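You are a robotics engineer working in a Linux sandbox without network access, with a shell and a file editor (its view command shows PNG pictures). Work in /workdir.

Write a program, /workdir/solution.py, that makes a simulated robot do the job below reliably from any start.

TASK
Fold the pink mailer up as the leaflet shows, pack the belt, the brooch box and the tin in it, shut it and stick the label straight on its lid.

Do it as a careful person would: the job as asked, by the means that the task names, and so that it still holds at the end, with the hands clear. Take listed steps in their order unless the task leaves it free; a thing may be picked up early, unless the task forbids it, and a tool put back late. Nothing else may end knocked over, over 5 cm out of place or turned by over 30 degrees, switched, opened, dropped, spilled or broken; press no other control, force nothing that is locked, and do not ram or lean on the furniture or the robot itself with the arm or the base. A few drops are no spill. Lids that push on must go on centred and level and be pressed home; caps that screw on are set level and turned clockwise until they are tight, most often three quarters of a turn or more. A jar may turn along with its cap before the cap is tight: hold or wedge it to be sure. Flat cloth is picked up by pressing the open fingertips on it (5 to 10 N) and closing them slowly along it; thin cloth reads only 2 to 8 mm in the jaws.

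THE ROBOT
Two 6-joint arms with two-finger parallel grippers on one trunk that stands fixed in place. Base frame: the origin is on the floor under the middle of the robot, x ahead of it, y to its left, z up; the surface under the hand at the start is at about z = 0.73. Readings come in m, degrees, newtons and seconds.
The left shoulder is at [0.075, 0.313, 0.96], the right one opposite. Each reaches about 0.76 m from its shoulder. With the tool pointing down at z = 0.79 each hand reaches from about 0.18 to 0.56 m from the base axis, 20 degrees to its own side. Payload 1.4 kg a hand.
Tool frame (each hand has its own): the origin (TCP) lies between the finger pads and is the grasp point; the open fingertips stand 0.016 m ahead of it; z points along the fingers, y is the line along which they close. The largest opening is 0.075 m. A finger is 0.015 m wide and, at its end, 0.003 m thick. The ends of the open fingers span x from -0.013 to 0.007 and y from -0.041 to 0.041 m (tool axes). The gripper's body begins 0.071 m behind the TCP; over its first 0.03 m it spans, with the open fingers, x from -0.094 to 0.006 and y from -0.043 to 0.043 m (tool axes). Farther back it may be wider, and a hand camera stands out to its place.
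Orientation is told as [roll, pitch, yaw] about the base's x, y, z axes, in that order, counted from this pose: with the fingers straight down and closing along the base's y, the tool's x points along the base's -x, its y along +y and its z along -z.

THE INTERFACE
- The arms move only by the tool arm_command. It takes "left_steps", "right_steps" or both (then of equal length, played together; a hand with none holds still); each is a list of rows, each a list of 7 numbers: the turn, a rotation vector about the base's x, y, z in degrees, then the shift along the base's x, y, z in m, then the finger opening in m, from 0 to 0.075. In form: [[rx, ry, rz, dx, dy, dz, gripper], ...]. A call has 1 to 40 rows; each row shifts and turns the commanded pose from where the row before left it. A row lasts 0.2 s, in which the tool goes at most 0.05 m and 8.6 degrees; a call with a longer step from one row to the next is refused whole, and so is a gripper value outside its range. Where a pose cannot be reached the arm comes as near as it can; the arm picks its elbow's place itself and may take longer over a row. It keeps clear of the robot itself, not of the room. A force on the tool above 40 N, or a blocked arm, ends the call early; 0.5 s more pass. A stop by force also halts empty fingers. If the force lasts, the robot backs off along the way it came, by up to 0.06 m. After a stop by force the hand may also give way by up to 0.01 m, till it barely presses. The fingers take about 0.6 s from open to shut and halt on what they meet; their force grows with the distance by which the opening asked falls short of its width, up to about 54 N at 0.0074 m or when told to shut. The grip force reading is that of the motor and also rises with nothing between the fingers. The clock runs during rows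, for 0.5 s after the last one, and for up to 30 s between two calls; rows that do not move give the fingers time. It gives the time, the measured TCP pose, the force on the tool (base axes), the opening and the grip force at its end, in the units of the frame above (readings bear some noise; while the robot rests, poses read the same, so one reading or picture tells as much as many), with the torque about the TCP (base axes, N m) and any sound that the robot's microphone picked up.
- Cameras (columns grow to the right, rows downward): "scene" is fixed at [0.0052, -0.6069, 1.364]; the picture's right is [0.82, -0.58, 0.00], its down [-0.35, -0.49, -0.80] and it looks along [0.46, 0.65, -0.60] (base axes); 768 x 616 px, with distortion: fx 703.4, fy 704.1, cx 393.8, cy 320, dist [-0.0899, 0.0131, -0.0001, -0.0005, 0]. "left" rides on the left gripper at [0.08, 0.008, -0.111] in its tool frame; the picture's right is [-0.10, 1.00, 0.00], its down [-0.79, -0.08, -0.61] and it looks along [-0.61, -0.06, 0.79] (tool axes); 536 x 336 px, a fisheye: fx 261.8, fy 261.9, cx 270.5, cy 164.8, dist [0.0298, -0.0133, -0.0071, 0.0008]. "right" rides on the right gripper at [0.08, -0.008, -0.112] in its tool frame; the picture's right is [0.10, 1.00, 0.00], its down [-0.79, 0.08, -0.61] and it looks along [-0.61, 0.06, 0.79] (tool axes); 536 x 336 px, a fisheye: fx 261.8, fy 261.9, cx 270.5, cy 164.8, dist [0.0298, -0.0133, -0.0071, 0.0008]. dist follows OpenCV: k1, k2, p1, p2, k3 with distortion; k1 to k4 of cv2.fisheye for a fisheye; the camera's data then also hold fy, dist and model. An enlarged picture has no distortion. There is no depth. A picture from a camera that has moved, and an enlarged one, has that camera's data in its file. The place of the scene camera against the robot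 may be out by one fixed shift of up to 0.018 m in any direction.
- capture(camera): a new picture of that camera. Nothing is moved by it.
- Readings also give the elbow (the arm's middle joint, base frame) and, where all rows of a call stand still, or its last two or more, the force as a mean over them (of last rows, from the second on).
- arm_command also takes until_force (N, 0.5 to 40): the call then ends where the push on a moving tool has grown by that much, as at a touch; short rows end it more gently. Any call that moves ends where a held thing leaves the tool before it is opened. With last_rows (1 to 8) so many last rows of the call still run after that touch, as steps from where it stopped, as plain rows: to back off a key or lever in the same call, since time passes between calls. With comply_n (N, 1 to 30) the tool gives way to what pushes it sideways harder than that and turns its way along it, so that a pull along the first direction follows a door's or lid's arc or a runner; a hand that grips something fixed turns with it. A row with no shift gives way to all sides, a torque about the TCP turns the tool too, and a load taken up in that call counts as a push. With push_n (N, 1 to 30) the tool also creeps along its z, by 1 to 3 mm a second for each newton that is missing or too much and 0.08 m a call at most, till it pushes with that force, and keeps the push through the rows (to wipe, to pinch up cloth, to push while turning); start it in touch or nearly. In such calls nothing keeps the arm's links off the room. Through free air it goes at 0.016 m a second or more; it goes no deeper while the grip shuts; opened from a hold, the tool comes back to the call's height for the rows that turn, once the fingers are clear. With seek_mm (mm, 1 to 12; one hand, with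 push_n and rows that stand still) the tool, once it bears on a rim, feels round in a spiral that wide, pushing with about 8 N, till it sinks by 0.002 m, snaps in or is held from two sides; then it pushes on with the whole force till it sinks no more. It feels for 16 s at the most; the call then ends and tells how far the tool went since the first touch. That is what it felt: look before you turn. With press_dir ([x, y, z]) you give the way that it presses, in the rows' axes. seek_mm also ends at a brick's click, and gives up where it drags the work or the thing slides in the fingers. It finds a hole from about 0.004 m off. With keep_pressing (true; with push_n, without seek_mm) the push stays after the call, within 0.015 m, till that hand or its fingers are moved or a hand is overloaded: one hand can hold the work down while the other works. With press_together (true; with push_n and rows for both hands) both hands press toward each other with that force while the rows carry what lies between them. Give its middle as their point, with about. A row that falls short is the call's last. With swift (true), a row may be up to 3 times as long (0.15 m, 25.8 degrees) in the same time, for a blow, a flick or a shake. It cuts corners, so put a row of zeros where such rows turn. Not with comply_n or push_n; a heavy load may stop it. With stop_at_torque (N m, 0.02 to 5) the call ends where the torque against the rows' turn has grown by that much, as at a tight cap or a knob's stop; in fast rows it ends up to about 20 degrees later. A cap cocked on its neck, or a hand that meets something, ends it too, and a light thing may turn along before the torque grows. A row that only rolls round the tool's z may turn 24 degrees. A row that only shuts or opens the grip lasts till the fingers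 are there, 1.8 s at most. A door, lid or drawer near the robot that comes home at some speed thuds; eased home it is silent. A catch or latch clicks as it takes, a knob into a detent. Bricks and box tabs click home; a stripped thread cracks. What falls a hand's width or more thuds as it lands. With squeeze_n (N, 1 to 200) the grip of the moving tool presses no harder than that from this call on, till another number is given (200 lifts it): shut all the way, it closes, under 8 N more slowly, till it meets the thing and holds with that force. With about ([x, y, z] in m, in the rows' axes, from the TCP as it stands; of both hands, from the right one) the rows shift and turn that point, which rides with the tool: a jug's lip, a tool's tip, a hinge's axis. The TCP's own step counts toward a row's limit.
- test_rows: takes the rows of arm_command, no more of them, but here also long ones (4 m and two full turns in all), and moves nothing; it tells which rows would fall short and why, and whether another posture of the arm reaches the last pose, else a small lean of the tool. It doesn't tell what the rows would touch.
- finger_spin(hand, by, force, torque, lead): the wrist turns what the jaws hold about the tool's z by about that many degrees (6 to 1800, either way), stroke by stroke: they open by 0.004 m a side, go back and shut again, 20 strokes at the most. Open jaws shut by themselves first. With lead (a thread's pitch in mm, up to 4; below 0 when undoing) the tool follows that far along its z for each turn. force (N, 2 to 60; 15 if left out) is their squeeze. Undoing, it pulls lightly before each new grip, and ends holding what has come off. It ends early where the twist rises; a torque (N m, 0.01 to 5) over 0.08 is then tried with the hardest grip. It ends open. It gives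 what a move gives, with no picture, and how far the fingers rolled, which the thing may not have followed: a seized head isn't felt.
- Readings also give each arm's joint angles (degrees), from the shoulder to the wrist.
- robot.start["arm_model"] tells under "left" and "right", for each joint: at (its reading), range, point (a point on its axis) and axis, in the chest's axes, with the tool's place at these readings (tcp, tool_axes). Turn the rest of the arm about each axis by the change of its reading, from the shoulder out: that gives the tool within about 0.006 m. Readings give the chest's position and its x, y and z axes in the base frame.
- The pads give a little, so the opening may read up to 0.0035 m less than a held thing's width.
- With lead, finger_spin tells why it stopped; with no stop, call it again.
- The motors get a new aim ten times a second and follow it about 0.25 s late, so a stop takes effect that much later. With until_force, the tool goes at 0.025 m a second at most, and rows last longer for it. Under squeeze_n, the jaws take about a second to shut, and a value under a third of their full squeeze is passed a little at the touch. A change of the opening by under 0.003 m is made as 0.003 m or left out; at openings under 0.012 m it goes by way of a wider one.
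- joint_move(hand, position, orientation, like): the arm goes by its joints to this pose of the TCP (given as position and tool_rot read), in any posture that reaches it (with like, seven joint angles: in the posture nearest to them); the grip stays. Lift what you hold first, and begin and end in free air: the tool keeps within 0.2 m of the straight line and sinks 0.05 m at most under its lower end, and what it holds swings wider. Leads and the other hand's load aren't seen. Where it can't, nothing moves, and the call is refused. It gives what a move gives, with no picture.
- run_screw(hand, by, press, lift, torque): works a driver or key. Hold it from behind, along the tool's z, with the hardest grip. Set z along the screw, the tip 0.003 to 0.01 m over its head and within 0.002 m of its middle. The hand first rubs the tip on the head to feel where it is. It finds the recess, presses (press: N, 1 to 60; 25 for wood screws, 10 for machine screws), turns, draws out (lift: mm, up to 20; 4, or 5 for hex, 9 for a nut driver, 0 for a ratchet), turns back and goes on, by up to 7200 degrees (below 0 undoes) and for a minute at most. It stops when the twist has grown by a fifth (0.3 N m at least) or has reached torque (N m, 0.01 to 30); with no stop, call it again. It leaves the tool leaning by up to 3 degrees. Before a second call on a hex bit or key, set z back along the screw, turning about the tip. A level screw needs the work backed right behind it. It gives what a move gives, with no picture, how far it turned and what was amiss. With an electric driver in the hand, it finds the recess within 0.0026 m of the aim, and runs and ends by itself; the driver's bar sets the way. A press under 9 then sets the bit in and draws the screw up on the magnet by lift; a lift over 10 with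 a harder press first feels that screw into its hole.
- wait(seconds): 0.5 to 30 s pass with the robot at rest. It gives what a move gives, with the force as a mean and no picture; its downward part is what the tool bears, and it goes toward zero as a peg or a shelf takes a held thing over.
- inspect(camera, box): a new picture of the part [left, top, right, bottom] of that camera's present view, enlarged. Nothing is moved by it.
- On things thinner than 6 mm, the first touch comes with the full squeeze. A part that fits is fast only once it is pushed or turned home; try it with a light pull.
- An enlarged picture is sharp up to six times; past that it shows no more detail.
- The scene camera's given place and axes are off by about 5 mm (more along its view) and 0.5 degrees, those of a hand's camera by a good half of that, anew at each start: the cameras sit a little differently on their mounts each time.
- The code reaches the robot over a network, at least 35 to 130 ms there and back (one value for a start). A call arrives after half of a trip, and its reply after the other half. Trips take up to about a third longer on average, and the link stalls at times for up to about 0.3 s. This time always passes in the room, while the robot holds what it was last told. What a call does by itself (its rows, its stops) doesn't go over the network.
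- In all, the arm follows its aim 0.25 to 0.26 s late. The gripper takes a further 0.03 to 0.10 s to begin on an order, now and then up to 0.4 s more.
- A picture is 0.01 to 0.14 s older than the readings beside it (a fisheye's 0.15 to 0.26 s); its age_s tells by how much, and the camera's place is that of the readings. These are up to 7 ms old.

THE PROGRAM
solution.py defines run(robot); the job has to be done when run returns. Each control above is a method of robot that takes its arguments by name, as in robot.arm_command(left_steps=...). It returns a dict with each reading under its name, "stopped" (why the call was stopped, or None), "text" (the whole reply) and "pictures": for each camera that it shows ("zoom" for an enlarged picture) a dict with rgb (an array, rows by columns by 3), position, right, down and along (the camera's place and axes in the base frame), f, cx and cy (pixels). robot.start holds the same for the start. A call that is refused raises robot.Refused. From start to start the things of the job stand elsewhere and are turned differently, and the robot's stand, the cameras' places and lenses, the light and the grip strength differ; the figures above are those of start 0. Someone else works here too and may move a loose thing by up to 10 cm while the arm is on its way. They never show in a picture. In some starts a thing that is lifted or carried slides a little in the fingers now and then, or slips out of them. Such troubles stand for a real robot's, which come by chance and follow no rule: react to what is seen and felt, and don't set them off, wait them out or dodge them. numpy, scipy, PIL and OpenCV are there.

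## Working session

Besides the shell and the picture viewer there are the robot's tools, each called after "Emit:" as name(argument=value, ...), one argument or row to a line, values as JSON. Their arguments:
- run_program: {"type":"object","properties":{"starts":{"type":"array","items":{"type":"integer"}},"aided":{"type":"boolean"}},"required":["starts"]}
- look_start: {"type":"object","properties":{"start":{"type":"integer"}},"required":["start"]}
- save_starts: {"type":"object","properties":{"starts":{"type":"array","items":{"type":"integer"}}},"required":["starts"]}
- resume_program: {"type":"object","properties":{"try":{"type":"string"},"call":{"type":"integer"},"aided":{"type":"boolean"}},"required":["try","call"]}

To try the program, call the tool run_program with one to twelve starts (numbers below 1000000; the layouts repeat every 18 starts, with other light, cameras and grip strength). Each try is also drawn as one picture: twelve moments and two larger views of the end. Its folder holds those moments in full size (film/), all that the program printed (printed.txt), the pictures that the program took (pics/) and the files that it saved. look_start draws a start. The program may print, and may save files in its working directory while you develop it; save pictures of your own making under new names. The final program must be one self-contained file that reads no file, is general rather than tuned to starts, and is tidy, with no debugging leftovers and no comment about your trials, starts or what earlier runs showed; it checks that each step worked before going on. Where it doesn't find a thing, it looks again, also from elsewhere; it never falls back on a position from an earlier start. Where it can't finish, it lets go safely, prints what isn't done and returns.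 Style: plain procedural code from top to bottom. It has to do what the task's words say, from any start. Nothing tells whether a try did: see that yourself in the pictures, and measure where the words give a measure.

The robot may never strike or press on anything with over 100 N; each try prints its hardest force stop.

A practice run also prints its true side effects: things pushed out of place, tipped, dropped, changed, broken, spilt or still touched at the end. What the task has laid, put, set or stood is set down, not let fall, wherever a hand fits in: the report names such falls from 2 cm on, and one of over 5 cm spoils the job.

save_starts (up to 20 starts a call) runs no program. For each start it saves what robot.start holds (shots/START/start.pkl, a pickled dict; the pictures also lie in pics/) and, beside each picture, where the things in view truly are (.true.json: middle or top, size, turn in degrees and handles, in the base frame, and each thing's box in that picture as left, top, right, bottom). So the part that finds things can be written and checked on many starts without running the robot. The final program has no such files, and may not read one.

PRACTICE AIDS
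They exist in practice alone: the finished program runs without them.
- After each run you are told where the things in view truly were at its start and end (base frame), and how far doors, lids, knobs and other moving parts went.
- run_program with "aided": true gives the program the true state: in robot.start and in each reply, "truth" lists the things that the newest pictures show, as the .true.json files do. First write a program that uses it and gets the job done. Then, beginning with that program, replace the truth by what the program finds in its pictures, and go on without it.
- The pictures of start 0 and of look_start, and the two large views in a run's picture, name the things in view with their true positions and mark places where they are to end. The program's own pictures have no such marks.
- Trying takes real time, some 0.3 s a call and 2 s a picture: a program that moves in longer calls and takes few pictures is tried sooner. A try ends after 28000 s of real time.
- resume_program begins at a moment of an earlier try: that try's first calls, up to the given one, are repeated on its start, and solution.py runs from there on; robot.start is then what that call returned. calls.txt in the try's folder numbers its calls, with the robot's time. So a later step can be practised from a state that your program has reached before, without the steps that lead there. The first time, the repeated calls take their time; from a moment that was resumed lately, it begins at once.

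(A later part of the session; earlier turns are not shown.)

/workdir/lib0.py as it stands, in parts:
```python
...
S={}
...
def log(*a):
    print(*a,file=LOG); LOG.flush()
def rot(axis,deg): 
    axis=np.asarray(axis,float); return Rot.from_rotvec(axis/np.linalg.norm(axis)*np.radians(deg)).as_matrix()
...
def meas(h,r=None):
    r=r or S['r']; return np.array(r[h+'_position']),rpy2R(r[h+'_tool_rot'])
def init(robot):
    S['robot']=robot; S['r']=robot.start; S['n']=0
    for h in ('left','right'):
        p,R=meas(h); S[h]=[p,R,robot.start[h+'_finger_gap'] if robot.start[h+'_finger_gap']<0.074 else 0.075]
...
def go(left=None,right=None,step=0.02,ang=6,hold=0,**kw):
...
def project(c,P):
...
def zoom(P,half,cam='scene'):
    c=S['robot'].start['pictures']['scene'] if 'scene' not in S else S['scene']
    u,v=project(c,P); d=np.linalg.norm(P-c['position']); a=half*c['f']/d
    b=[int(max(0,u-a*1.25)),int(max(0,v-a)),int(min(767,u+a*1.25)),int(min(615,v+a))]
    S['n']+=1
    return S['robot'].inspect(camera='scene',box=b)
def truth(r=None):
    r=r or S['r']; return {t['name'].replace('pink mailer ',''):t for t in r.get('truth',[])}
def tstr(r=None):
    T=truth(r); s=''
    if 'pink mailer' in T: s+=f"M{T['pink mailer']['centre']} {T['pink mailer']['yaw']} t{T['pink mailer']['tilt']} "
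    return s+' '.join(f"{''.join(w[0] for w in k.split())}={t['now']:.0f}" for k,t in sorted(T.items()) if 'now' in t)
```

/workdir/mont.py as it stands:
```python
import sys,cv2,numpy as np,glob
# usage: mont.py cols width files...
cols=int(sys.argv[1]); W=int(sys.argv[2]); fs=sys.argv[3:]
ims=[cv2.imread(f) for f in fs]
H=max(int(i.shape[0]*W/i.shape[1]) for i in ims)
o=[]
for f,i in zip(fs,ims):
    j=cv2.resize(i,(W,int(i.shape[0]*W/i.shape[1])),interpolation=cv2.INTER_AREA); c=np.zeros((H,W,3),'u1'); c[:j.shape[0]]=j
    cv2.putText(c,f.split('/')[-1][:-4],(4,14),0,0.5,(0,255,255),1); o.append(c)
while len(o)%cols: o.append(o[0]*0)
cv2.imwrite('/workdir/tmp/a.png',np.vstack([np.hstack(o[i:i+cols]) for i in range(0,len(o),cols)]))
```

View /workdir/tmp/a.png

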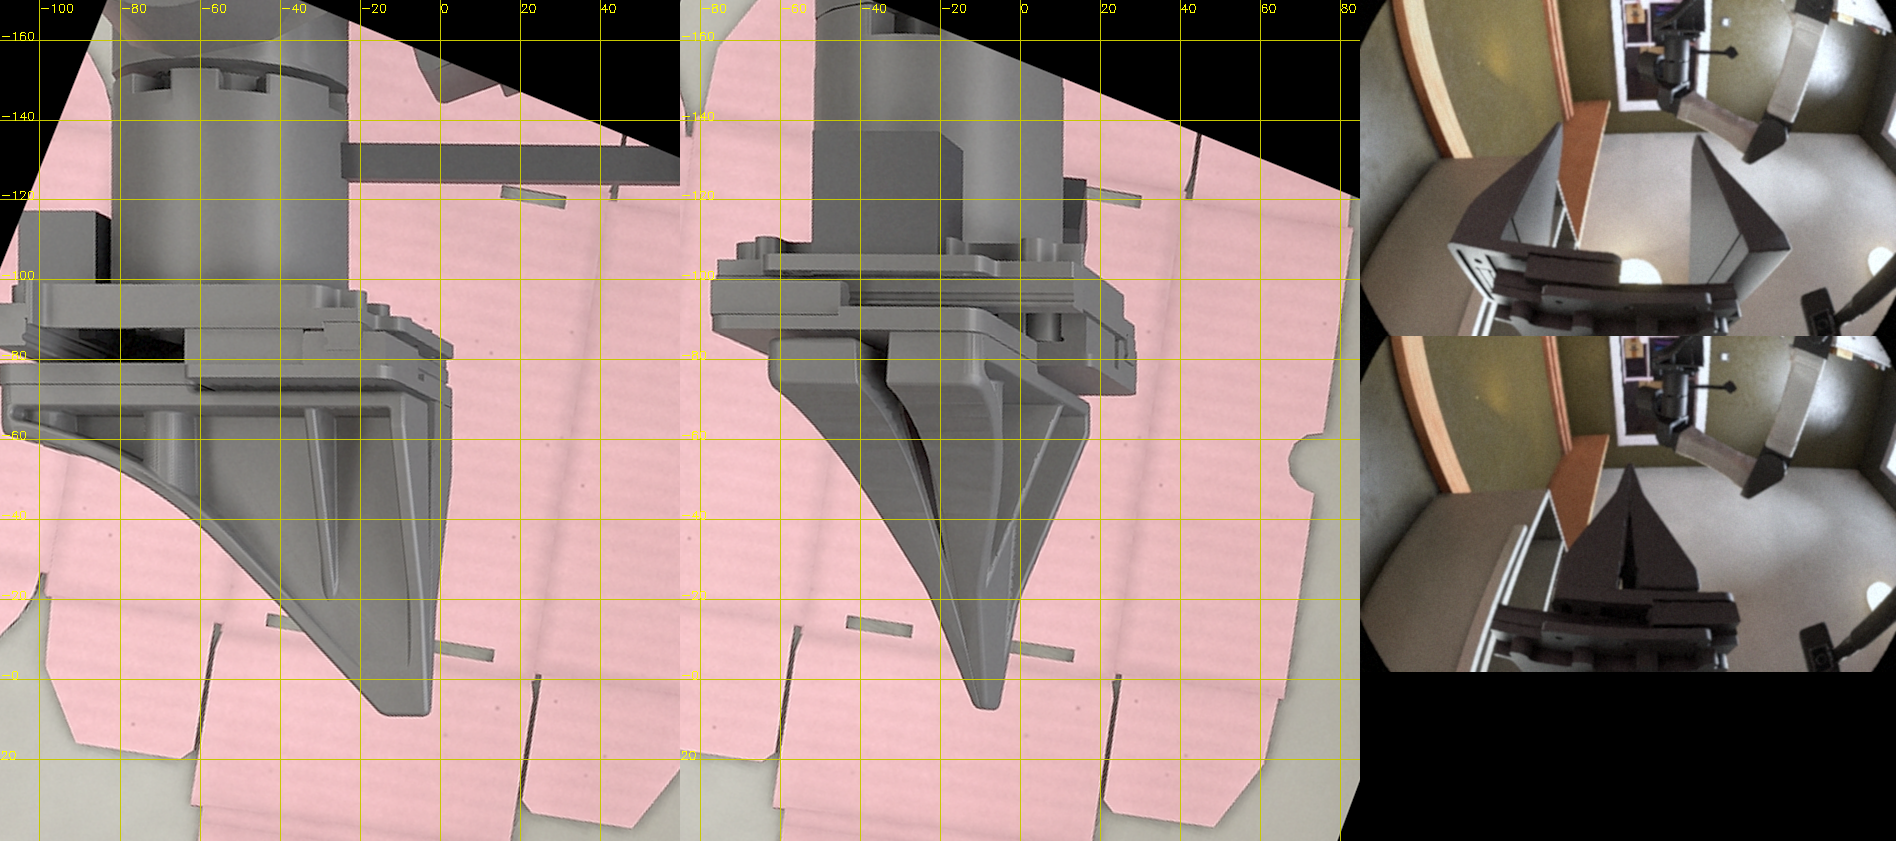

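```bash
cd /workdir
cat >> lib0.py <<'E'
def setframe(o,yaw):
    S['o']=np.array(o,float); S['F']=rot([0,0,1],yaw)
def M(x,y,z): return S['o']+S['F']@np.array([x,y,z])/1000
def ori(z,x):
    z=np.array(z,float); z/=np.linalg.norm(z); x=np.array(x,float); x-=z*(x@z); x/=np.linalg.norm(x)
    return S['F']@np.array([x,np.cross(z,x),z]).T
def tip(x,y,z,R,g=0.0): return (M(x,y,z)-0.016*R[:,2],R,g)
def tipm(h):
    p,R=meas(h); return np.round(S['F'].T@(p+0.016*R[:,2]-S['o'])*1000,1)
def tipc(h):
    p,R=S[h][:2]; return np.round(S['F'].T@(p+0.016*R[:,2]-S['o'])*1000,1)
def st(h,tag=''):
    r=S['r']; log(S['n'],tag,h[0],'c',tipc(h),'m',tipm(h),'F',np.round(S['F'].T@r.get(h+'_mean force',r[h+'_wrist_force']),1),tstr())
def cap(c):
    S['n']+=1; r=S['robot'].capture(camera=c); S['r']={**S['r'],'truth':r.get('truth',[])}; return r['pictures'][c]
def sd(a): return np.sin(np.radians(a))
def cd(a): return np.cos(np.radians(a))
E
cat > exp.py <<'E'
def run(robot):
    init(robot)
    T=truth(); m=T['pink mailer']; setframe([*m['centre'][:2],0.73],m['yaw'])
    RL=ori([0.4,0,-1],[0,-1,0]); RR=ori([0,sd(25),-cd(25)],[1,0,0])
    go(left=[tip(-60,20,150,RL),tip(-60,20,20,RL)],right=[tip(55,-130,150,RR),tip(55,-130,20,RR)],hold=2)
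    log(S['r']['left_joint angles'],S['r']['right_joint angles'])
    cap('left');cap('right')
    for z in range(15,-21,-5):
        go(left=[tip(-60,20,z,RL)],hold=2); st('left')
    for z in range(15,-11,-5):
        go(right=[tip(55,-130,z,RR)],hold=2); st('right')
    go(right=[tip(55,-130,-3,RR)],hold=2); st('right')
    cap('right'); 
    for y in range(-125,-99,5):
        go(right=[tip(55,y,-3,RR)],hold=2); st('right')
    cap('right'); zoom(M(0,-50,0),0.15)
    for a in range(0,140,10):
        go(right=[tip(55,-54-46*cd(a),46*sd(a),RR)],hold=2,step=0.004); st('right',a)
        if a%30==0: cap('right')
    zoom(M(0,-50,0),0.15);cap('right')
    go(right=[tip(55,-100,60,RR)],hold=2,step=0.01); st('right')
    for i in range(4):
        S['r']=robot.wait(seconds=3); st('right')
    cap('right');st('right')
E
cat lib0.py exp.py > solution.py
```

```text
(no output)
```

Emit:
run_program(
  starts=[16],
  aided=true,
)

```text
start 16: the program ran to its end; ended at 72 s after 54 calls; force stops 0; side effects: order box is still touched; picture: runs/005_start16/film.png
truly, at the start (base frame, m): pink mailer middle [0.414, -0.095, 0.731], turned -99.0 degrees; belt middle [0.361, 0.319, 0.744], turned -96.0 degrees; pink mailer inside top [0.418, -0.096, 0.733], turned -99.0 degrees; brooch box middle [0.44, 0.311, 0.744], turned -92.0 degrees; tin middle [0.52, 0.304, 0.744], turned -96.0 degrees; label middle [0.493, -0.339, 0.805], turned -94.0 degrees; pink mailer right inner wall middle [0.384, -0.279, 0.731], turned to 0.0 degrees (shut 90.0, open 0.0); order tray middle [0.44, 0.311, 0.736], turned -96.0 degrees; pink mailer right wall top middle [0.389, -0.246, 0.731], turned to 0.0 degrees (shut 90.0, open 0.0); label feeder middle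 [0.538, -0.342, 0.767], turned -94.0 degrees; pink mailer right front ear middle [0.314, -0.189, 0.731], turned to -0.0 degrees (shut 90.0, open 0.0); pink mailer right outer wall middle [0.395, -0.213, 0.731], turned to -0.0 degrees (shut 90.0, open 0.0); pink mailer right back ear middle [0.478, -0.216, 0.731], turned to 0.0 degrees (shut 90.0, open 0.0)
truly, at the end (base frame, m): pink mailer middle [0.421, -0.101, 0.731], turned -95.0 degrees; belt middle [0.361, 0.319, 0.744], turned -96.0 degrees; pink mailer inside top [0.425, -0.101, 0.733], turned -95.0 degrees; brooch box middle [0.44, 0.311, 0.744], turned -92.0 degrees; tin middle [0.52, 0.304, 0.744], turned -96.0 degrees; label middle [0.493, -0.339, 0.805], turned -94.0 degrees; pink mailer left outer wall middle [0.432, 0.018, 0.732], turned to 0.1 degrees (shut 90.0, open 0.0); pink mailer left back ear middle [0.514, 0.0, 0.732], turned to 0.1 degrees (shut 90.0, open 0.0); pink mailer left wall top middle [0.435, 0.051, 0.732], turned to -0.0 degrees (shut 90.0, open 0.0); pink mailer front wall middle [0.337, -0.093, 0.732], turned to 0.0 degrees (shut 90.0, open 0.0); pink mailer right front ear middle [0.329, -0.202, 0.732], turned to 0.0 degrees (shut 90.0, open 0.0); pink mailer left inner wall middle [0.438, 0.084, 0.732], turned to -0.0 degrees (shut 90.0, open 0.0); pink mailer back wall middle [0.505, -0.109, 0.731], turned to 0.0 degrees (shut 90.0, open 0.0); pink mailer left front ear middle [0.348, 0.015, 0.732], turned to 0.0 degrees (shut 90.0, open 0.0); pink mailer left lid wing middle [0.597, -0.017, 0.732], turned to 0.0 degrees (shut 90.0, open 0.0); pink mailer right outer wall middle [0.411, -0.22, 0.732], turned to -0.0 degrees (shut 90.0, open 0.0)
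truly, parts that move: pink mailer right inner wall turns from 90 (shut) to 0 (open) degrees: 0 at the start, 0 to 0 on the way, 0 at the end; pink mailer right wall top turns from 90 (shut) to 0 (open) degrees: 0 at the start, 0 to 0 on the way, 0 at the end; pink mailer right front ear turns from 90 (shut) to 0 (open) degrees: -0 at the start, -0 to -0 on the way, 0 at the end; pink mailer right outer wall turns from 90 (shut) to 0 (open) degrees: -0 at the start, -0 to -0 on the way, -0 at the end; pink mailer right back ear turns from 90 (shut) to 0 (open) degrees: 0 at the start, 0 to 0 on the way, 0 at the end; pink mailer left outer wall turns from 90 (shut) to 0 (open) degrees: -0 at the start, -0 to 0.1 on the way, 0.1 at the end; pink mailer left back ear turns from 90 (shut) to 0 (open) degrees: 0 at the start, 0 to 0.1 on the way, 0.1 at the end; pink mailer left wall top turns from 90 (shut) to 0 (open) degrees: 0 at the start, 0 to 0 on the way, -0 at the end
```

```bash
cd /workdir; d=$(ls -d runs/* | tail -1); cat $d/log.txt | sed 's/ [a-z]*=-\?0\b//g'; python3 mont.py 4 480 $(ls $d/pics/*.png | grep -v 000_)
```

```text
[32.3, 67.5, 0.0, 50.9, 52.3, 70.4, 24.7] [56.9, 22.6, 0.0, 139.5, 6.9, 112.5, -26.2]
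4  l c [-60.  20.  15.] m [-62.2  23.5  20.3] F [-0.  -0.3  1.2] M[0.414, -0.095, 0.731] -99.0 t0
5  l c [-60.  20.  10.] m [-62.7  21.6  12.7] F [-0.6 -1.2  0.8] M[0.414, -0.095, 0.731] -99.0 t0
6  l c [-60.  20.   5.] m [-62.6  21.9   6.9] F [0.6 1.5 0.4] M[0.414, -0.095, 0.731] -99.0 t0
7  l c [-60.  20.   0.] m [-62.9  22.3   4.7] F [-0.7 -1.   1.6] M[0.414, -0.095, 0.731] -99.0 t0
8  l c [-60.  20.  -5.] m [-62.6  21.7   3.9] F [-1.8 -4.1  3.2] M[0.414, -0.095, 0.731] -99.0 t0
9  l c [-60.  20. -10.] m [-62.5  21.8   3.4] F [-2.9 -4.7  4.1] M[0.414, -0.095, 0.731] -99.0 t0
10  l c [-60.  20. -15.] m [-61.6  21.4   3.2] F [-1.3 -0.9  5.3] M[0.414, -0.095, 0.731] -99.0 t0
11  l c [-60.  20. -20.] m [-61.   21.6   2.7] F [-3.2 -4.9  6.9] M[0.414, -0.096, 0.731] -99.0 t0
12  r c [  55. -130.   15.] m [  55.9 -131.1   15.4] F [0.5 0.1 1.7] M[0.414, -0.096, 0.731] -99.0 t0
13  r c [  55. -130.   10.] m [  55.  -130.3   10.9] F [0.1 0.  1.9] M[0.414, -0.096, 0.731] -99.0 t0
14  r c [  55. -130.    5.] m [  55.9 -130.5    6.2] F [ 0.5 -0.8  1.6] M[0.414, -0.096, 0.731] -99.0 t0
15  r c [  55. -130.    0.] m [  55.3 -130.5    1. ] F [-0.   0.   1.1] M[0.414, -0.096, 0.731] -99.0 t0
16  r c [  55. -130.   -5.] m [  55.3 -130.3   -0.3] F [ 0.9 -1.6  6.2] M[0.414, -0.096, 0.731] -99.0 t0
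17  r c [  55. -130.  -10.] m [  55.6 -130.    -0.7] F [ 1.4 -5.4 13.3] M[0.414, -0.096, 0.731] -99.0 t0
18  r c [  55. -130.   -3.] m [  55.5 -130.    -0.3] F [-2.  -1.9  4.3] M[0.414, -0.096, 0.731] -99.0 t0
20  r c [  55. -125.   -3.] m [  55.7 -129.6   -0.4] F [-0.4 -6.4  8.3] M[0.414, -0.096, 0.731] -99.0 t0
21  r c [  55. -120.   -3.] m [  56.  -129.2   -0.4] F [-0.6 -8.6 10.5] M[0.414, -0.096, 0.731] -99.0 t0
22  r c [  55. -115.   -3.] m [  56.3 -129.    -0.5] F [ -0.9 -11.1  13.2] M[0.414, -0.096, 0.731] -99.0 t0
23  r c [  55. -110.   -3.] m [  56.4 -128.7   -0.6] F [ -1.3 -13.1  15.7] M[0.414, -0.096, 0.731] -99.0 t0
24  r c [  55. -105.   -3.] m [  56.2 -128.1   -0.5] F [ -1.1 -12.6  14. ] M[0.414, -0.096, 0.731] -99.0 t0
25  r c [  55. -100.   -3.] m [  56.4 -127.8   -0.6] F [ -1.2 -15.4  18.5] M[0.414, -0.096, 0.731] -99.0 t0
28 0 r c [  55. -100.    0.] m [ 5.590e+01 -1.078e+02  1.000e-01] F [ 0.9 -3.9  4. ] M[0.42, -0.1, 0.731] -96.0 t0
30 10 r c [ 55.  -99.3   8. ] m [  56.8 -104.8    3.4] F [ 0.2 -0.3 -1.6] M[0.421, -0.101, 0.731] -95.0 t0
31 20 r c [ 55.  -97.2  15.7] m [  56.3 -102.1   10.9] F [-0.3 -0.4 -1.6] M[0.421, -0.101, 0.731] -95.0 t0
32 30 r c [ 55.  -93.8  23. ] m [ 56.4 -97.7  19.5] F [ 0.2 -0.3 -1.3] M[0.421, -0.101, 0.731] -95.0 t0
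34 40 r c [ 55.  -89.2  29.6] m [ 56.6 -92.4  25.9] F [ 0.3 -1.  -1.2] M[0.421, -0.101, 0.731] -95.0 t0
35 50 r c [ 55.  -83.6  35.2] m [ 55.8 -86.   31.2] F [ 0.1 -0.2 -1.2] M[0.421, -0.101, 0.731] -95.0 t0
36 60 r c [ 55.  -77.   39.8] m [ 57.6 -78.7  36.5] F [-0.7  0.  -1.6] M[0.421, -0.101, 0.731] -95.0 t0
38 70 r c [ 55.  -69.7  43.2] m [ 56.5 -72.6  40.6] F [ 0.3 -0.6 -0.3] M[0.421, -0.101, 0.731] -95.0 t0
39 80 r c [ 55.  -62.   45.3] m [ 56.7 -63.5  43.5] F [ 0.9 -1.5 -0.4] M[0.421, -0.101, 0.731] -95.0 t0
40 90 r c [ 55. -54.  46.] m [ 55.7 -55.8  45.9] F [ 1.2 -1.6  0.3] M[0.421, -0.101, 0.731] -95.0 t0
42 100 r c [ 55.  -46.   45.3] m [ 56.4 -49.4  45.5] F [ 1.4 -1.6  1. ] M[0.421, -0.101, 0.731] -95.0 t0
43 110 r c [ 55.  -38.3  43.2] m [ 56.7 -41.   44.6] F [ 1.9 -1.2  0.7] M[0.421, -0.101, 0.731] -95.0 t0
44 120 r c [ 55.  -31.   39.8] m [ 56.6 -33.8  40.5] F [ 0.5 -0.9  0.3] M[0.421, -0.101, 0.731] -95.0 t0
46 130 r c [ 55.  -24.4  35.2] m [ 57.7 -27.8  36.9] F [ 0.2 -1.1  1. ] M[0.421, -0.101, 0.731] -95.0 t0
49  r c [  55. -100.   60.] m [  54.3 -100.1   57. ] F [-1.5  1.3 -0.9] M[0.421, -0.101, 0.731] -95.0 t0
49  r c [  55. -100.   60.] m [  54.3 -100.2   57. ] F [-0.7  0.5 -0.6] M[0.421, -0.101, 0.731] -95.0 t0
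49  r c [  55. -100.   60.] m [  54.3 -100.2   57. ] F [-0.4  0.5 -0.5] M[0.421, -0.101, 0.731] -95.0 t0
49  r c [  55. -100.   60.] m [  54.4 -100.3   57. ] F [-0.6  0.7 -0.6] M[0.421, -0.101, 0.731] -95.0 t0
49  r c [  55. -100.   60.] m [  54.4 -100.3   57. ] F [-0.5  0.7 -0.4] M[0.421, -0.101, 0.731] -95.0 t0
50  r c [  55. -100.   60.] m [  54.4 -100.3   57. ] F [-0.5  0.7 -0.4] M[0.421, -0.101, 0.731] -95.0 t0
```

View /workdir/tmp/a.png

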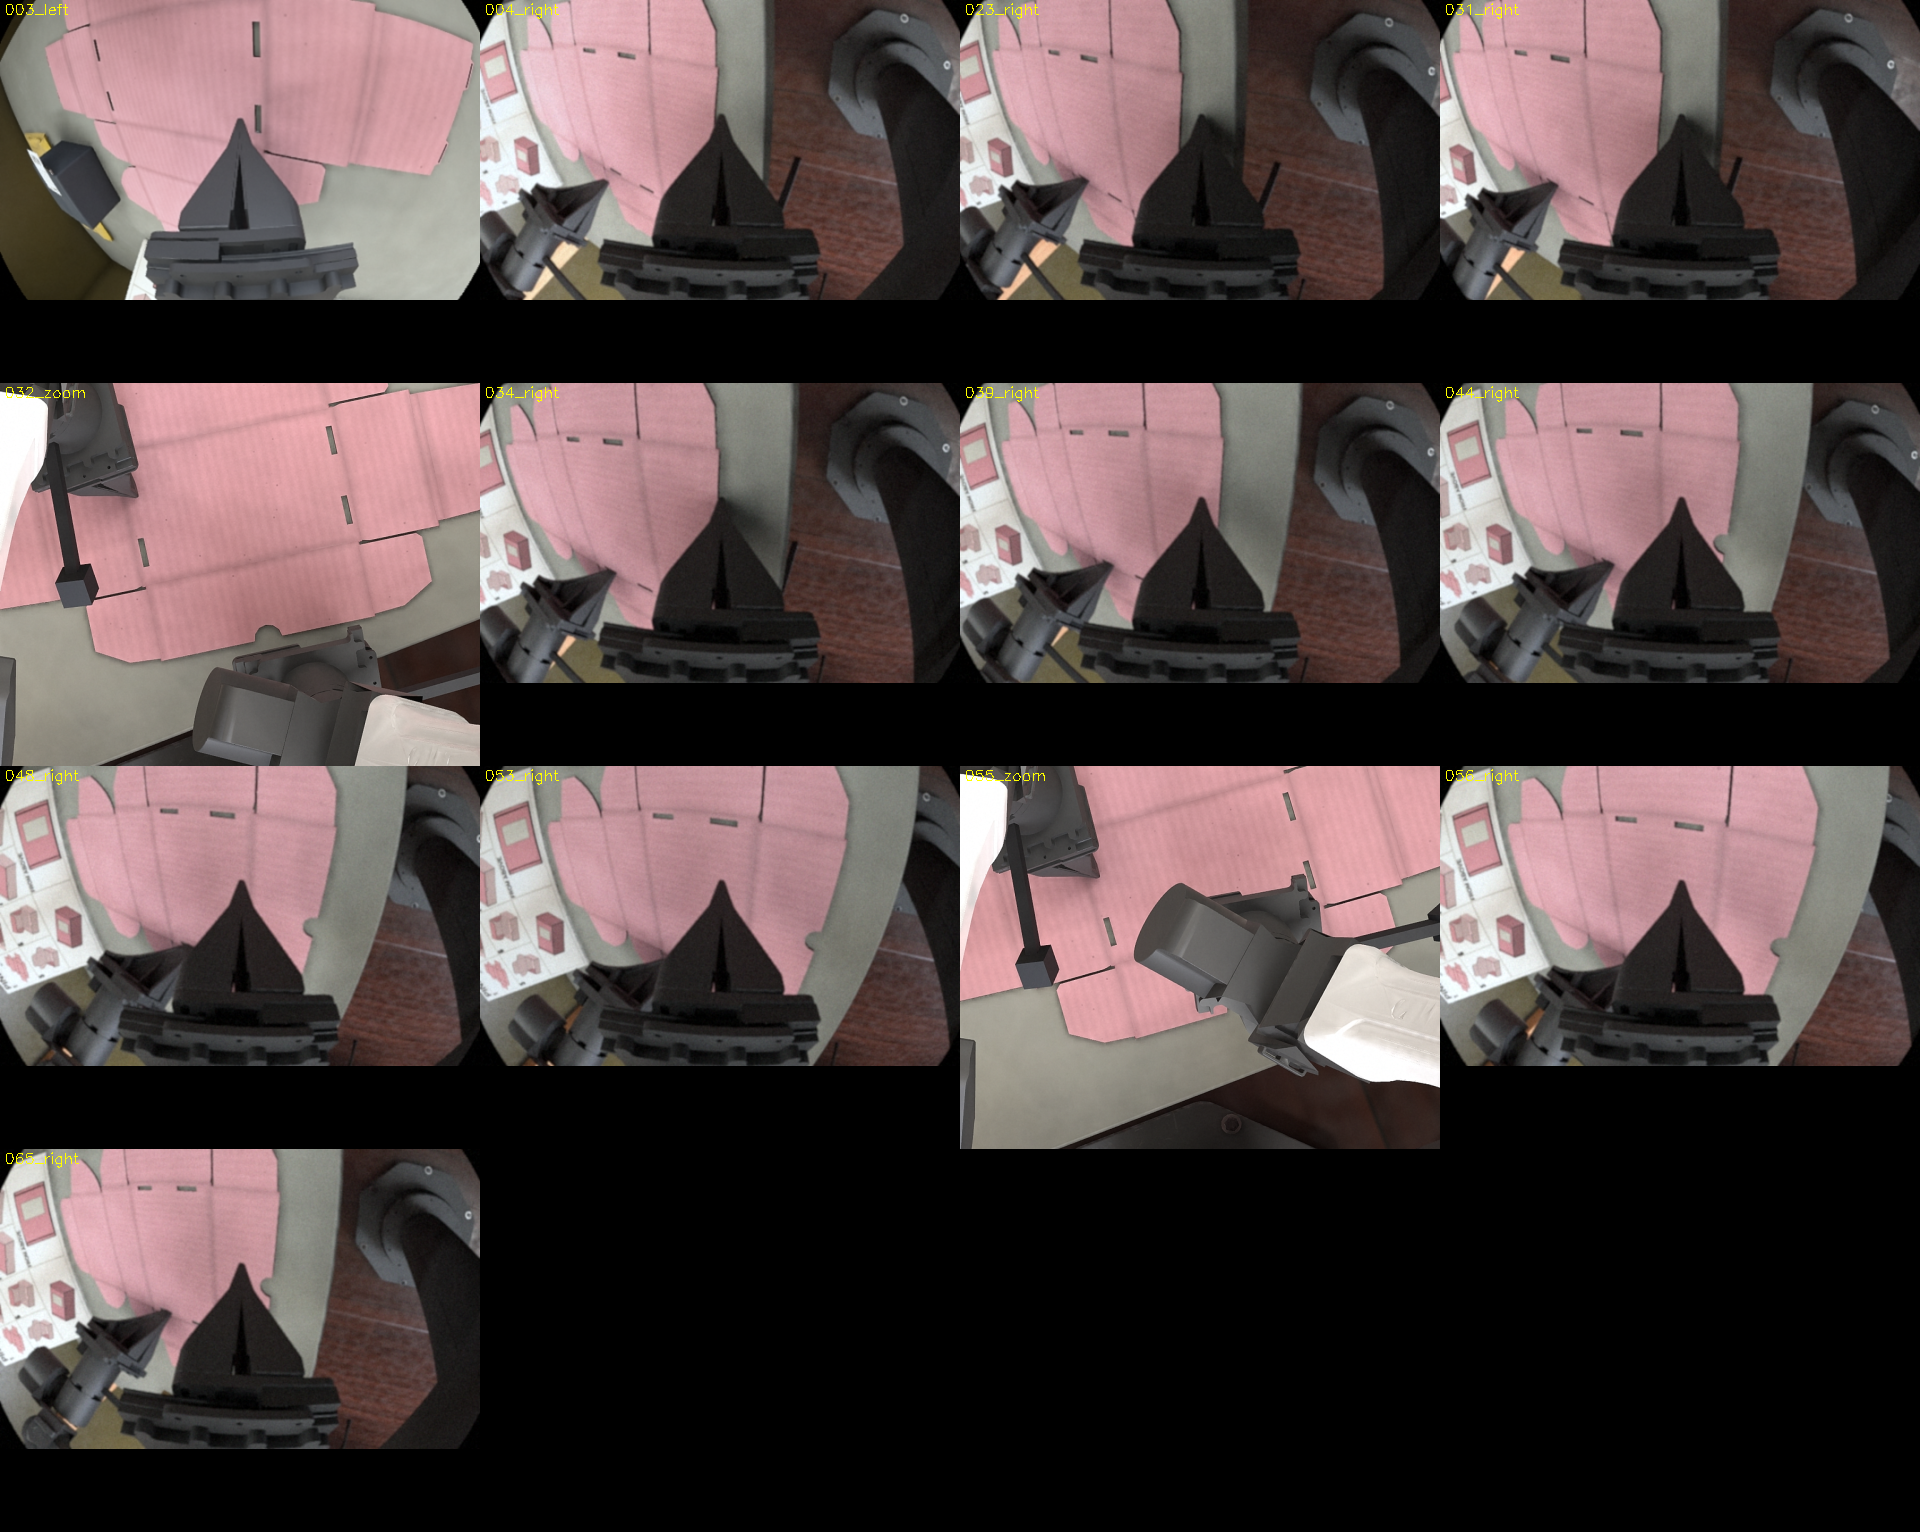

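```bash
cd /workdir; cat >> lib0.py <<'E'
def st(h,tag=''):
    r=S['r']; log(S['n'],tag,h[0],'c',tipc(h),'m',tipm(h),'F',np.round(S['F'].T@r.get(h+'_mean force',r[h+'_wrist_force']),1),tstr())
    S.setdefault('rec',[]).append((h,S[h][0].copy(),S[h][1].copy(),{k:v for k,v in r.items() if k!='pictures'}))
    pickle.dump(S['rec'],open('rec.pkl','wb'))
def tstr(r=None):
    T=truth(r); s=''
    if 'pink mailer' in T: s+=f"M{np.round(S['F'].T@(T['pink mailer']['centre']-S['o'])*1000)} {T['pink mailer']['yaw']} t{T['pink mailer']['tilt']} "
    return s+' '.join(f"{''.join(w[0] for w in k.split())}={t['now']:.0f}" for k,t in sorted(T.items()) if 'now' in t and abs(t['now'])>0.5)
np.set_printoptions(suppress=True,linewidth=200)
E
cat > exp.py <<'E'
def run(robot):
    init(robot)
    T=truth(); m=T['pink mailer']; setframe([*m['centre'][:2],0.73],m['yaw'])
    RL=ori([0.1,-0.1,-1],[-1,-0.3,0]); RR=ori([0,sd(25),-cd(25)],[1,0,0])
    RL=ori([0.0,0,-1],[-1,0,0])
    go(left=[tip(-10,40,150,RL),tip(-10,40,20,RL)],right=[tip(25,-122,150,RR),tip(25,-122,20,RR)],hold=2)
    log(S['r']['left_joint angles'],S['r']['right_joint angles'])
    for z in range(5,-26,-10):
        go(left=[tip(-10,40,z,RL)],hold=2); st('left')
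    for z in (5,0,-3):
        go(right=[tip(25,-122,z,RR)],hold=2); st('right')
    cap('right'); 
    go(right=[tip(25,-100,-3,RR)],hold=2); st('right')
    for z in (0,2,4,6):
        go(right=[tip(25,-100,z,RR)],hold=2); st('right')
    cap('right')
    for a in range(10,140,10):
        go(right=[tip(25,-54-46*cd(a),46*sd(a),RR)],hold=2,step=0.004); st('right',a)
        if a in(20,60): cap('right')
        if a==90: break
    cap('right')
    go(right=[tip(25,-120,50,RR)],hold=2,step=0.01); st('right')
    for i in range(3):
        S['r']=robot.wait(seconds=3); st('right')
    cap('right');st('right')
E
cat lib0.py exp.py > solution.py
```

```text
(no output)
```

Emit:
run_program(
  starts=[16],
  aided=true,
)

```text
start 16: the program ran to its end; ended at 49 s after 33 calls; force stops 0; side effects: none; picture: runs/006_start16/film.png
truly, at the start (base frame, m): pink mailer middle [0.414, -0.095, 0.731], turned -99.0 degrees; belt middle [0.361, 0.319, 0.744], turned -96.0 degrees; pink mailer inside top [0.418, -0.096, 0.733], turned -99.0 degrees; brooch box middle [0.44, 0.311, 0.744], turned -92.0 degrees; tin middle [0.52, 0.304, 0.744], turned -96.0 degrees; label middle [0.493, -0.339, 0.805], turned -94.0 degrees; pink mailer right inner wall middle [0.384, -0.279, 0.731], turned to 0.0 degrees (shut 90.0, open 0.0); order tray middle [0.44, 0.311, 0.736], turned -96.0 degrees; pink mailer right wall top middle [0.389, -0.246, 0.731], turned to 0.0 degrees (shut 90.0, open 0.0); label feeder middle [0.538, -0.342, 0.767], turned -94.0 degrees; pink mailer right front ear middle [0.314, -0.189, 0.731], turned to -0.0 degrees (shut 90.0, open 0.0); pink mailer right outer wall middle [0.395, -0.213, 0.731], turned to -0.0 degrees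 (shut 90.0, open 0.0); pink mailer right back ear middle [0.478, -0.216, 0.731], turned to 0.0 degrees (shut 90.0, open 0.0)
truly, at the end (base frame, m): pink mailer middle [0.414, -0.095, 0.731], turned -99.0 degrees; belt middle [0.361, 0.319, 0.744], turned -96.0 degrees; pink mailer inside top [0.418, -0.096, 0.733], turned -99.0 degrees; brooch box middle [0.44, 0.311, 0.744], turned -92.0 degrees; tin middle [0.52, 0.304, 0.744], turned -96.0 degrees; label middle [0.493, -0.339, 0.805], turned -94.0 degrees; pink mailer left outer wall middle [0.432, 0.022, 0.731], turned to -0.0 degrees (shut 90.0, open 0.0); pink mailer left wall top middle [0.438, 0.056, 0.731], turned to 0.0 degrees (shut 90.0, open 0.0); pink mailer left inner wall middle [0.443, 0.089, 0.731], turned to 0.0 degrees (shut 90.0, open 0.0); pink mailer left front ear middle [0.349, 0.025, 0.731], turned to -0.0 degrees (shut 90.0, open 0.0); pink mailer left back ear middle [0.513, -0.001, 0.731], turned to 0.0 degrees (shut 90.0, open 0.0); pink mailer front wall middle [0.33, -0.082, 0.731], turned to 0.0 degrees (shut 90.0, open 0.0); pink mailer back wall middle [0.497, -0.109, 0.731], turned to -0.0 degrees (shut 90.0, open 0.0); pink mailer right front ear middle [0.314, -0.189, 0.731], turned to -0.0 degrees (shut 90.0, open 0.0); pink mailer left lid wing middle [0.595, -0.024, 0.731], turned to 0.0 degrees (shut 90.0, open 0.0); pink mailer right outer wall middle [0.395, -0.213, 0.731], turned to -0.0 degrees (shut 90.0, open 0.0)
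truly, parts that move: pink mailer right inner wall turns from 90 (shut) to 0 (open) degrees: 0 at the start, 0 to 0 on the way, 0 at the end; pink mailer right wall top turns from 90 (shut) to 0 (open) degrees: 0 at the start, 0 to 0 on the way, 0 at the end; pink mailer right front ear turns from 90 (shut) to 0 (open) degrees: -0 at the start, -0 to -0 on the way, -0 at the end; pink mailer right outer wall turns from 90 (shut) to 0 (open) degrees: -0 at the start, -0 to -0 on the way, -0 at the end; pink mailer right back ear turns from 90 (shut) to 0 (open) degrees: 0 at the start, 0 to 0 on the way, 0 at the end; pink mailer left outer wall turns from 90 (shut) to 0 (open) degrees: -0 at the start, -0 to -0 on the way, -0 at the end; pink mailer left wall top turns from 90 (shut) to 0 (open) degrees: 0 at the start, 0 to 0 on the way, 0 at the end; pink mailer left inner wall turns from 90 (shut) to 0 (open) degrees: 0 at the start, 0 to 0 on the way, 0 at the end
```

```bash
cd /workdir; d=$(ls -d runs/* | tail -1); cat $d/log.txt; python3 mont.py 3 400 $(ls $d/pics/*.png | grep -v 000_)
```

```text
[42.1, 57.2, 0.0, 34.6, 83.8, 90.3, -38.8] [48.6, 0.0, 0.0, 122.7, 47.5, 109.5, -20.9]
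3  l c [-10.  40.   5.] m [-110.4  -15.6  147.5] F [3.3 5.5 0.5] M[0. 0. 1.] -99.0 t0 
4  l c [-10.  40.  -5.] m [-109.5  -15.   139.2] F [2.8 4.  0.9] M[0. 0. 1.] -99.0 t0 
5  l c [-10.  40. -15.] m [-109.4  -14.9  129.7] F [1.3 2.2 0.3] M[0. 0. 1.] -99.0 t0 
6  l c [-10.  40. -25.] m [-109.3  -14.4  120.8] F [1.7 2.7 0.1] M[0. 0. 1.] -99.0 t0 
7  r c [  25. -122.    5.] m [  78.5 -114.7  153.4] F [-0.3  1.   1.2] M[0. 0. 1.] -99.0 t0 
8  r c [  25. -122.    0.] m [  78.4 -114.4  148.5] F [0.3 0.1 1.1] M[0. 0. 1.] -99.0 t0 
9  r c [  25. -122.   -3.] m [  77.8 -114.1  146.1] F [ 0.  -0.   1.1] M[0. 0. 1.] -99.0 t0 
11  r c [  25. -100.   -3.] m [ 80.7 -92.2 145.3] F [ 1.9 -1.8 -0.2] M[0. 0. 1.] -99.0 t0 
12  r c [  25. -100.    0.] m [ 79.6 -91.9 147.7] F [ 0.6 -0.6 -0.9] M[0. 0. 1.] -99.0 t0 
13  r c [  25. -100.    2.] m [ 79.3 -91.6 149.9] F [ 0.3 -0.4 -1. ] M[0. 0. 1.] -99.0 t0 
14  r c [  25. -100.    4.] m [ 79.3 -91.6 150.6] F [ 0.3 -0.1 -0.9] M[0. 0. 1.] -99.0 t0 
15  r c [  25. -100.    6.] m [ 79.6 -91.8 152.3] F [ 0.1 -0.  -1.2] M[0. 0. 1.] -99.0 t0 
17 10 r c [ 25.  -99.3   8. ] m [ 79.6 -91.1 153.9] F [-0.2 -0.2 -1.6] M[0. 0. 1.] -99.0 t0 
18 20 r c [ 25.  -97.2  15.7] m [ 81.1 -88.5 161. ] F [-0.4 -0.5 -1.3] M[0. 0. 1.] -99.0 t0 
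20 30 r c [ 25.  -93.8  23. ] m [ 80.  -86.6 168.6] F [ 0.  -0.6 -1. ] M[0. 0. 1.] -99.0 t0 
21 40 r c [ 25.  -89.2  29.6] m [ 78.7 -81.9 176.5] F [ 0.6 -0.9 -0.7] M[0. 0. 1.] -99.0 t0 
22 50 r c [ 25.  -83.6  35.2] m [ 80.  -77.6 182.4] F [ 1.3 -1.5 -1.1] M[0. 0. 1.] -99.0 t0 
23 60 r c [ 25.  -77.   39.8] m [ 79.8 -70.4 187.4] F [ 1.5 -1.4 -0.6] M[0. 0. 1.] -99.0 t0 
25 70 r c [ 25.  -69.7  43.2] m [ 80.2 -60.9 192.5] F [ 1.3 -1.6 -0.7] M[0. 0. 1.] -99.0 t0 
26 80 r c [ 25.  -62.   45.3] m [ 79.8 -57.5 192.8] F [ 1.5 -1.2 -0.5] M[0. 0. 1.] -99.0 t0 
27 90 r c [ 25. -54.  46.] m [ 79.8 -57.5 192.9] F [ 1.2 -0.7 -0.2] M[0. 0. 1.] -99.0 t0 
29  r c [  25. -120.   50.] m [  78.5 -121.6  195.7] F [-1.3  1.   0.1] M[0. 0. 1.] -99.0 t0 
29  r c [  25. -120.   50.] m [  78.5 -121.6  195.7] F [-0.7  0.9  0. ] M[0. 0. 1.] -99.0 t0 
29  r c [  25. -120.   50.] m [  78.6 -121.7  195.7] F [-0.6  0.7  0.1] M[0. 0. 1.] -99.0 t0 
29  r c [  25. -120.   50.] m [  78.6 -121.7  195.7] F [-0.7  0.5  0.1] M[0. 0. 1.] -99.0 t0 
30  r c [  25. -120.   50.] m [  78.6 -121.7  195.7] F [-0.7  0.5  0.1] M[0. 0. 1.] -99.0 t0 
```

View /workdir/tmp/a.png

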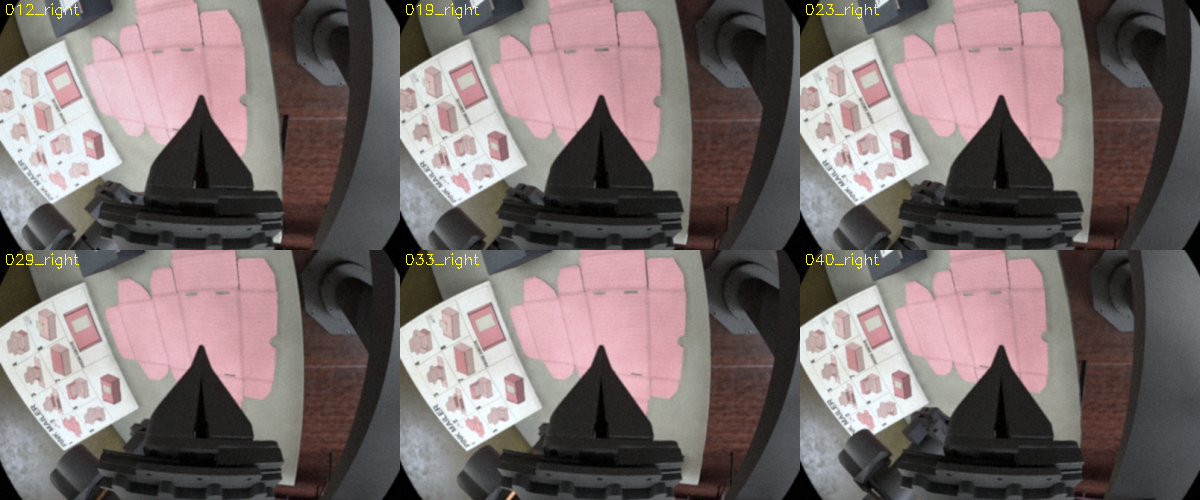

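```bash
cd /workdir; d=$(ls -d runs/* | tail -1); python3 -c "
import pickle
r=pickle.load(open('$d/rec.pkl','rb'))
for i in (0,17,18):
  print([l for l in r[i][3]['text'].split('\n') if not l.startswith(('left_','right_','chest'))])
"; head -5 $d/calls.txt; python3 mont.py 2 600 $d/film/01* $d/film/09*
```

```text
['time: 8.6', "left joints allow a turn about the tool's z of: [80.0, -160.0]"]
['time: 30.9', "right joints allow a turn about the tool's z of: [150.0, -90.0]"]
['time: 32.6', "right joints allow a turn about the tool's z of: [0.0, -90.0]"]
1 6.5 s arm_command
2 7.5 s arm_command
3 8.6 s arm_command
4 9.8 s arm_command
5 10.9 s arm_command
```

View /workdir/tmp/a.png

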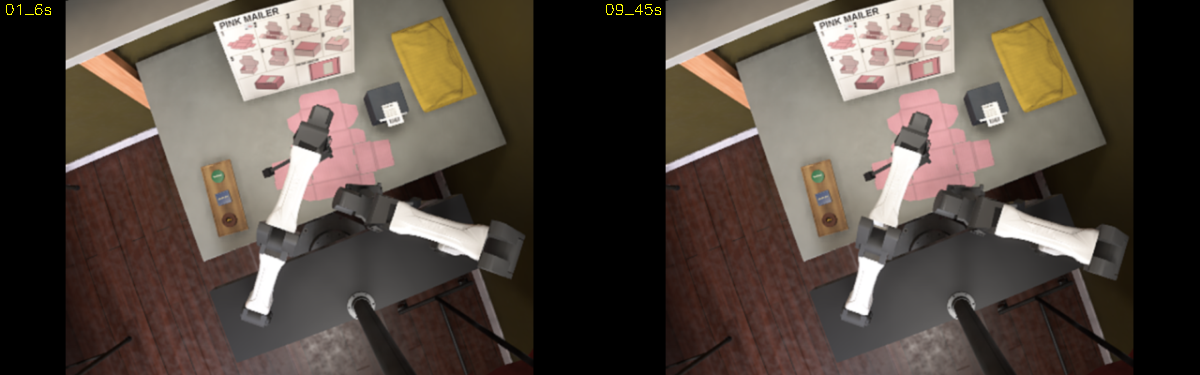

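```bash
cd /workdir
cat >> lib0.py <<'E'
BASE={'left':np.array([0.06,0.3,0.96]),'right':np.array([0.06,-0.3,0.96])}
def ik(h,p,R):
    """returns joints (deg) [j1,j2,j4,j5,j6,j7], margin(deg), points"""
    z,x=R[:,2],R[:,0]
    W=p-0.1661*z-0.0445*x-BASE[h]
    az=np.arctan2(W[1],W[0]); e=np.array([np.cos(az),np.sin(az),0]); n=np.array([-e[1],e[0],0]); up=np.array([0,0,1.])
    d=z-n*(z@n); d/=np.linalg.norm(d)
    Q=W-0.074*d; r,hh=Q@e-0.02,Q[2]; L=np.hypot(r,hh); a,b=0.264,0.2523
    c=(a*a+L*L-b*b)/(2*a*L)
    over=max(0,L-(a+b))
    e1=np.arctan2(hh,r)+np.arccos(np.clip(c,-1,1))
    E=0.02*e+a*(np.cos(e1)*e+np.sin(e1)*up)
    e2=np.arctan2(Q[2]-E[2],(Q-E)@e); e3=np.arctan2(d[2],d@e)
    j2=90-np.degrees(e1); j4=np.degrees(e1-e2)+13.75; j5=np.degrees(e2-e3)-13.75
    k=np.cross(d,n); s=1 if h=='right' else -1
    j6=90+s*np.degrees(np.arcsin(np.clip(z@n,-1,1)))
    y0=np.cross(z,k); j7=np.degrees(np.arctan2(x@y0,x@k))
    q=np.array([s*np.degrees(az),j2,j4,j5,j6,s*j7])
    return q,over,(E+BASE[h],Q+BASE[h],W+BASE[h])
E
cat > tmp/f.py <<'E'
import os,glob; os.chdir('/workdir/tmp')
exec(open('/workdir/lib0.py').read())
for f in ('006','005'):
  rec=pickle.load(open(glob.glob(f'/workdir/runs/{f}*/rec.pkl')[0],'rb')) if f=='006' else [(0,0,0,o[3]) for o in pickle.load(open('/workdir/runs/004_start16/out.pkl','rb'))]
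  for _,_,_,r in rec[::10 if f=='006' else 2]:
    for h in ('left','right'):
        q,o,P=ik(h,*meas(h,r)); print(h,q.round(1),np.delete(r[h+'_joint angles'],2),P[0].round(3),r[h+'_elbow'])
ims=[]
for s in range(18):
    d=pickle.load(open(f'/workdir/shots/{s}/start.pkl','rb')); c=d['pictures']['scene']
    gy,gx=np.meshgrid(np.arange(0.7,-0.7,-1/280),np.arange(1.05,-0.05,-1/280))
    q=project(c,np.stack([gx,gy,gx*0+0.73],-1)).astype('f4')
    im=cv2.remap(c['rgb'][:,:,::-1].copy(),q[...,0],q[...,1],cv2.INTER_LINEAR)
    px=lambda x,y:(int((0.7-y)*280),int((1.05-x)*280))
    for y in (0.3,-0.3): cv2.circle(im,px(0.06,y),3,(0,255,255),-1);cv2.circle(im,px(0.06,y),140,(0,255,255),1)
    cv2.line(im,px(0.16,0.4),px(0.16,-0.4),(0,0,255),1)
    cv2.putText(im,str(s),(5,20),0,0.7,(0,255,255),2); ims.append(im[:308,:392])
ims+=[ims[0]*0]*2
cv2.imwrite('/workdir/tmp/a.png',np.vstack([np.hstack(ims[i:i+5]) for i in range(0,20,5)]))
E
python3 tmp/f.py
```

```text
left [ 42.2  56.6  40.8  83.1  89.7 141.3] [ 42.1  56.4  41.1  83.   90.3 -38.8] [0.238 0.139 1.105] [0.2381, 0.1389, 1.1059]
right [ 48.5   0.1 122.7  47.4  70.5 159.1] [ 48.6   0.  122.7  47.5 109.5 -20.9] [ 0.073 -0.285  1.224] [0.073, -0.2851, 1.2242]
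left [ 42.2  56.1  47.8  76.3  89.7 141.2] [ 42.2  55.8  48.3  76.1  90.3 -38.8] [0.237 0.139 1.107] [0.2369, 0.1399, 1.1081]
right [ 44.8   4.4 122.5  42.3  70.9 155.2] [ 44.8   4.3 122.6  42.3 109.1 -24.8] [ 0.089 -0.272  1.223] [0.088, -0.272, 1.223]
left [ 42.2  55.9  48.1  76.2  89.7 141.2] [ 42.2  55.8  48.3  76.1  90.3 -38.8] [0.237 0.14  1.108] [0.237, 0.1399, 1.1091]
right [ 39.7   5.2 111.6  50.3  71.9 150. ] [ 39.6   5.1 111.8  50.3 108.  -30.1] [ 0.094 -0.272  1.223] [0.0938, -0.272, 1.223]
left [-38.2   4.2  96.6  78.4  89.1 141.8] [-38.3   4.2  96.6  78.5  91.  -38.3] [0.091 0.324 1.223] [0.0911, 0.3239, 1.223]
right [  23.     9.1  123.9  -43.2  156.2 -172.1] [ 23.    9.1 124.1 -43.4  23.8   7.8] [ 0.117 -0.276  1.221] [0.1169, -0.276, 1.2211]
left [-38.2   4.2  96.6  78.4  89.1 141.8] [-38.3   4.2  96.6  78.5  91.  -38.3] [0.091 0.324 1.223] [0.0911, 0.3239, 1.223]
right [ 20.8  22.3 119.6 -51.7 159.2 -82.9] [ 20.8  22.2 119.8 -51.8  20.8  97.2] [ 0.172 -0.257  1.204] [0.172, -0.2571, 1.204]
```

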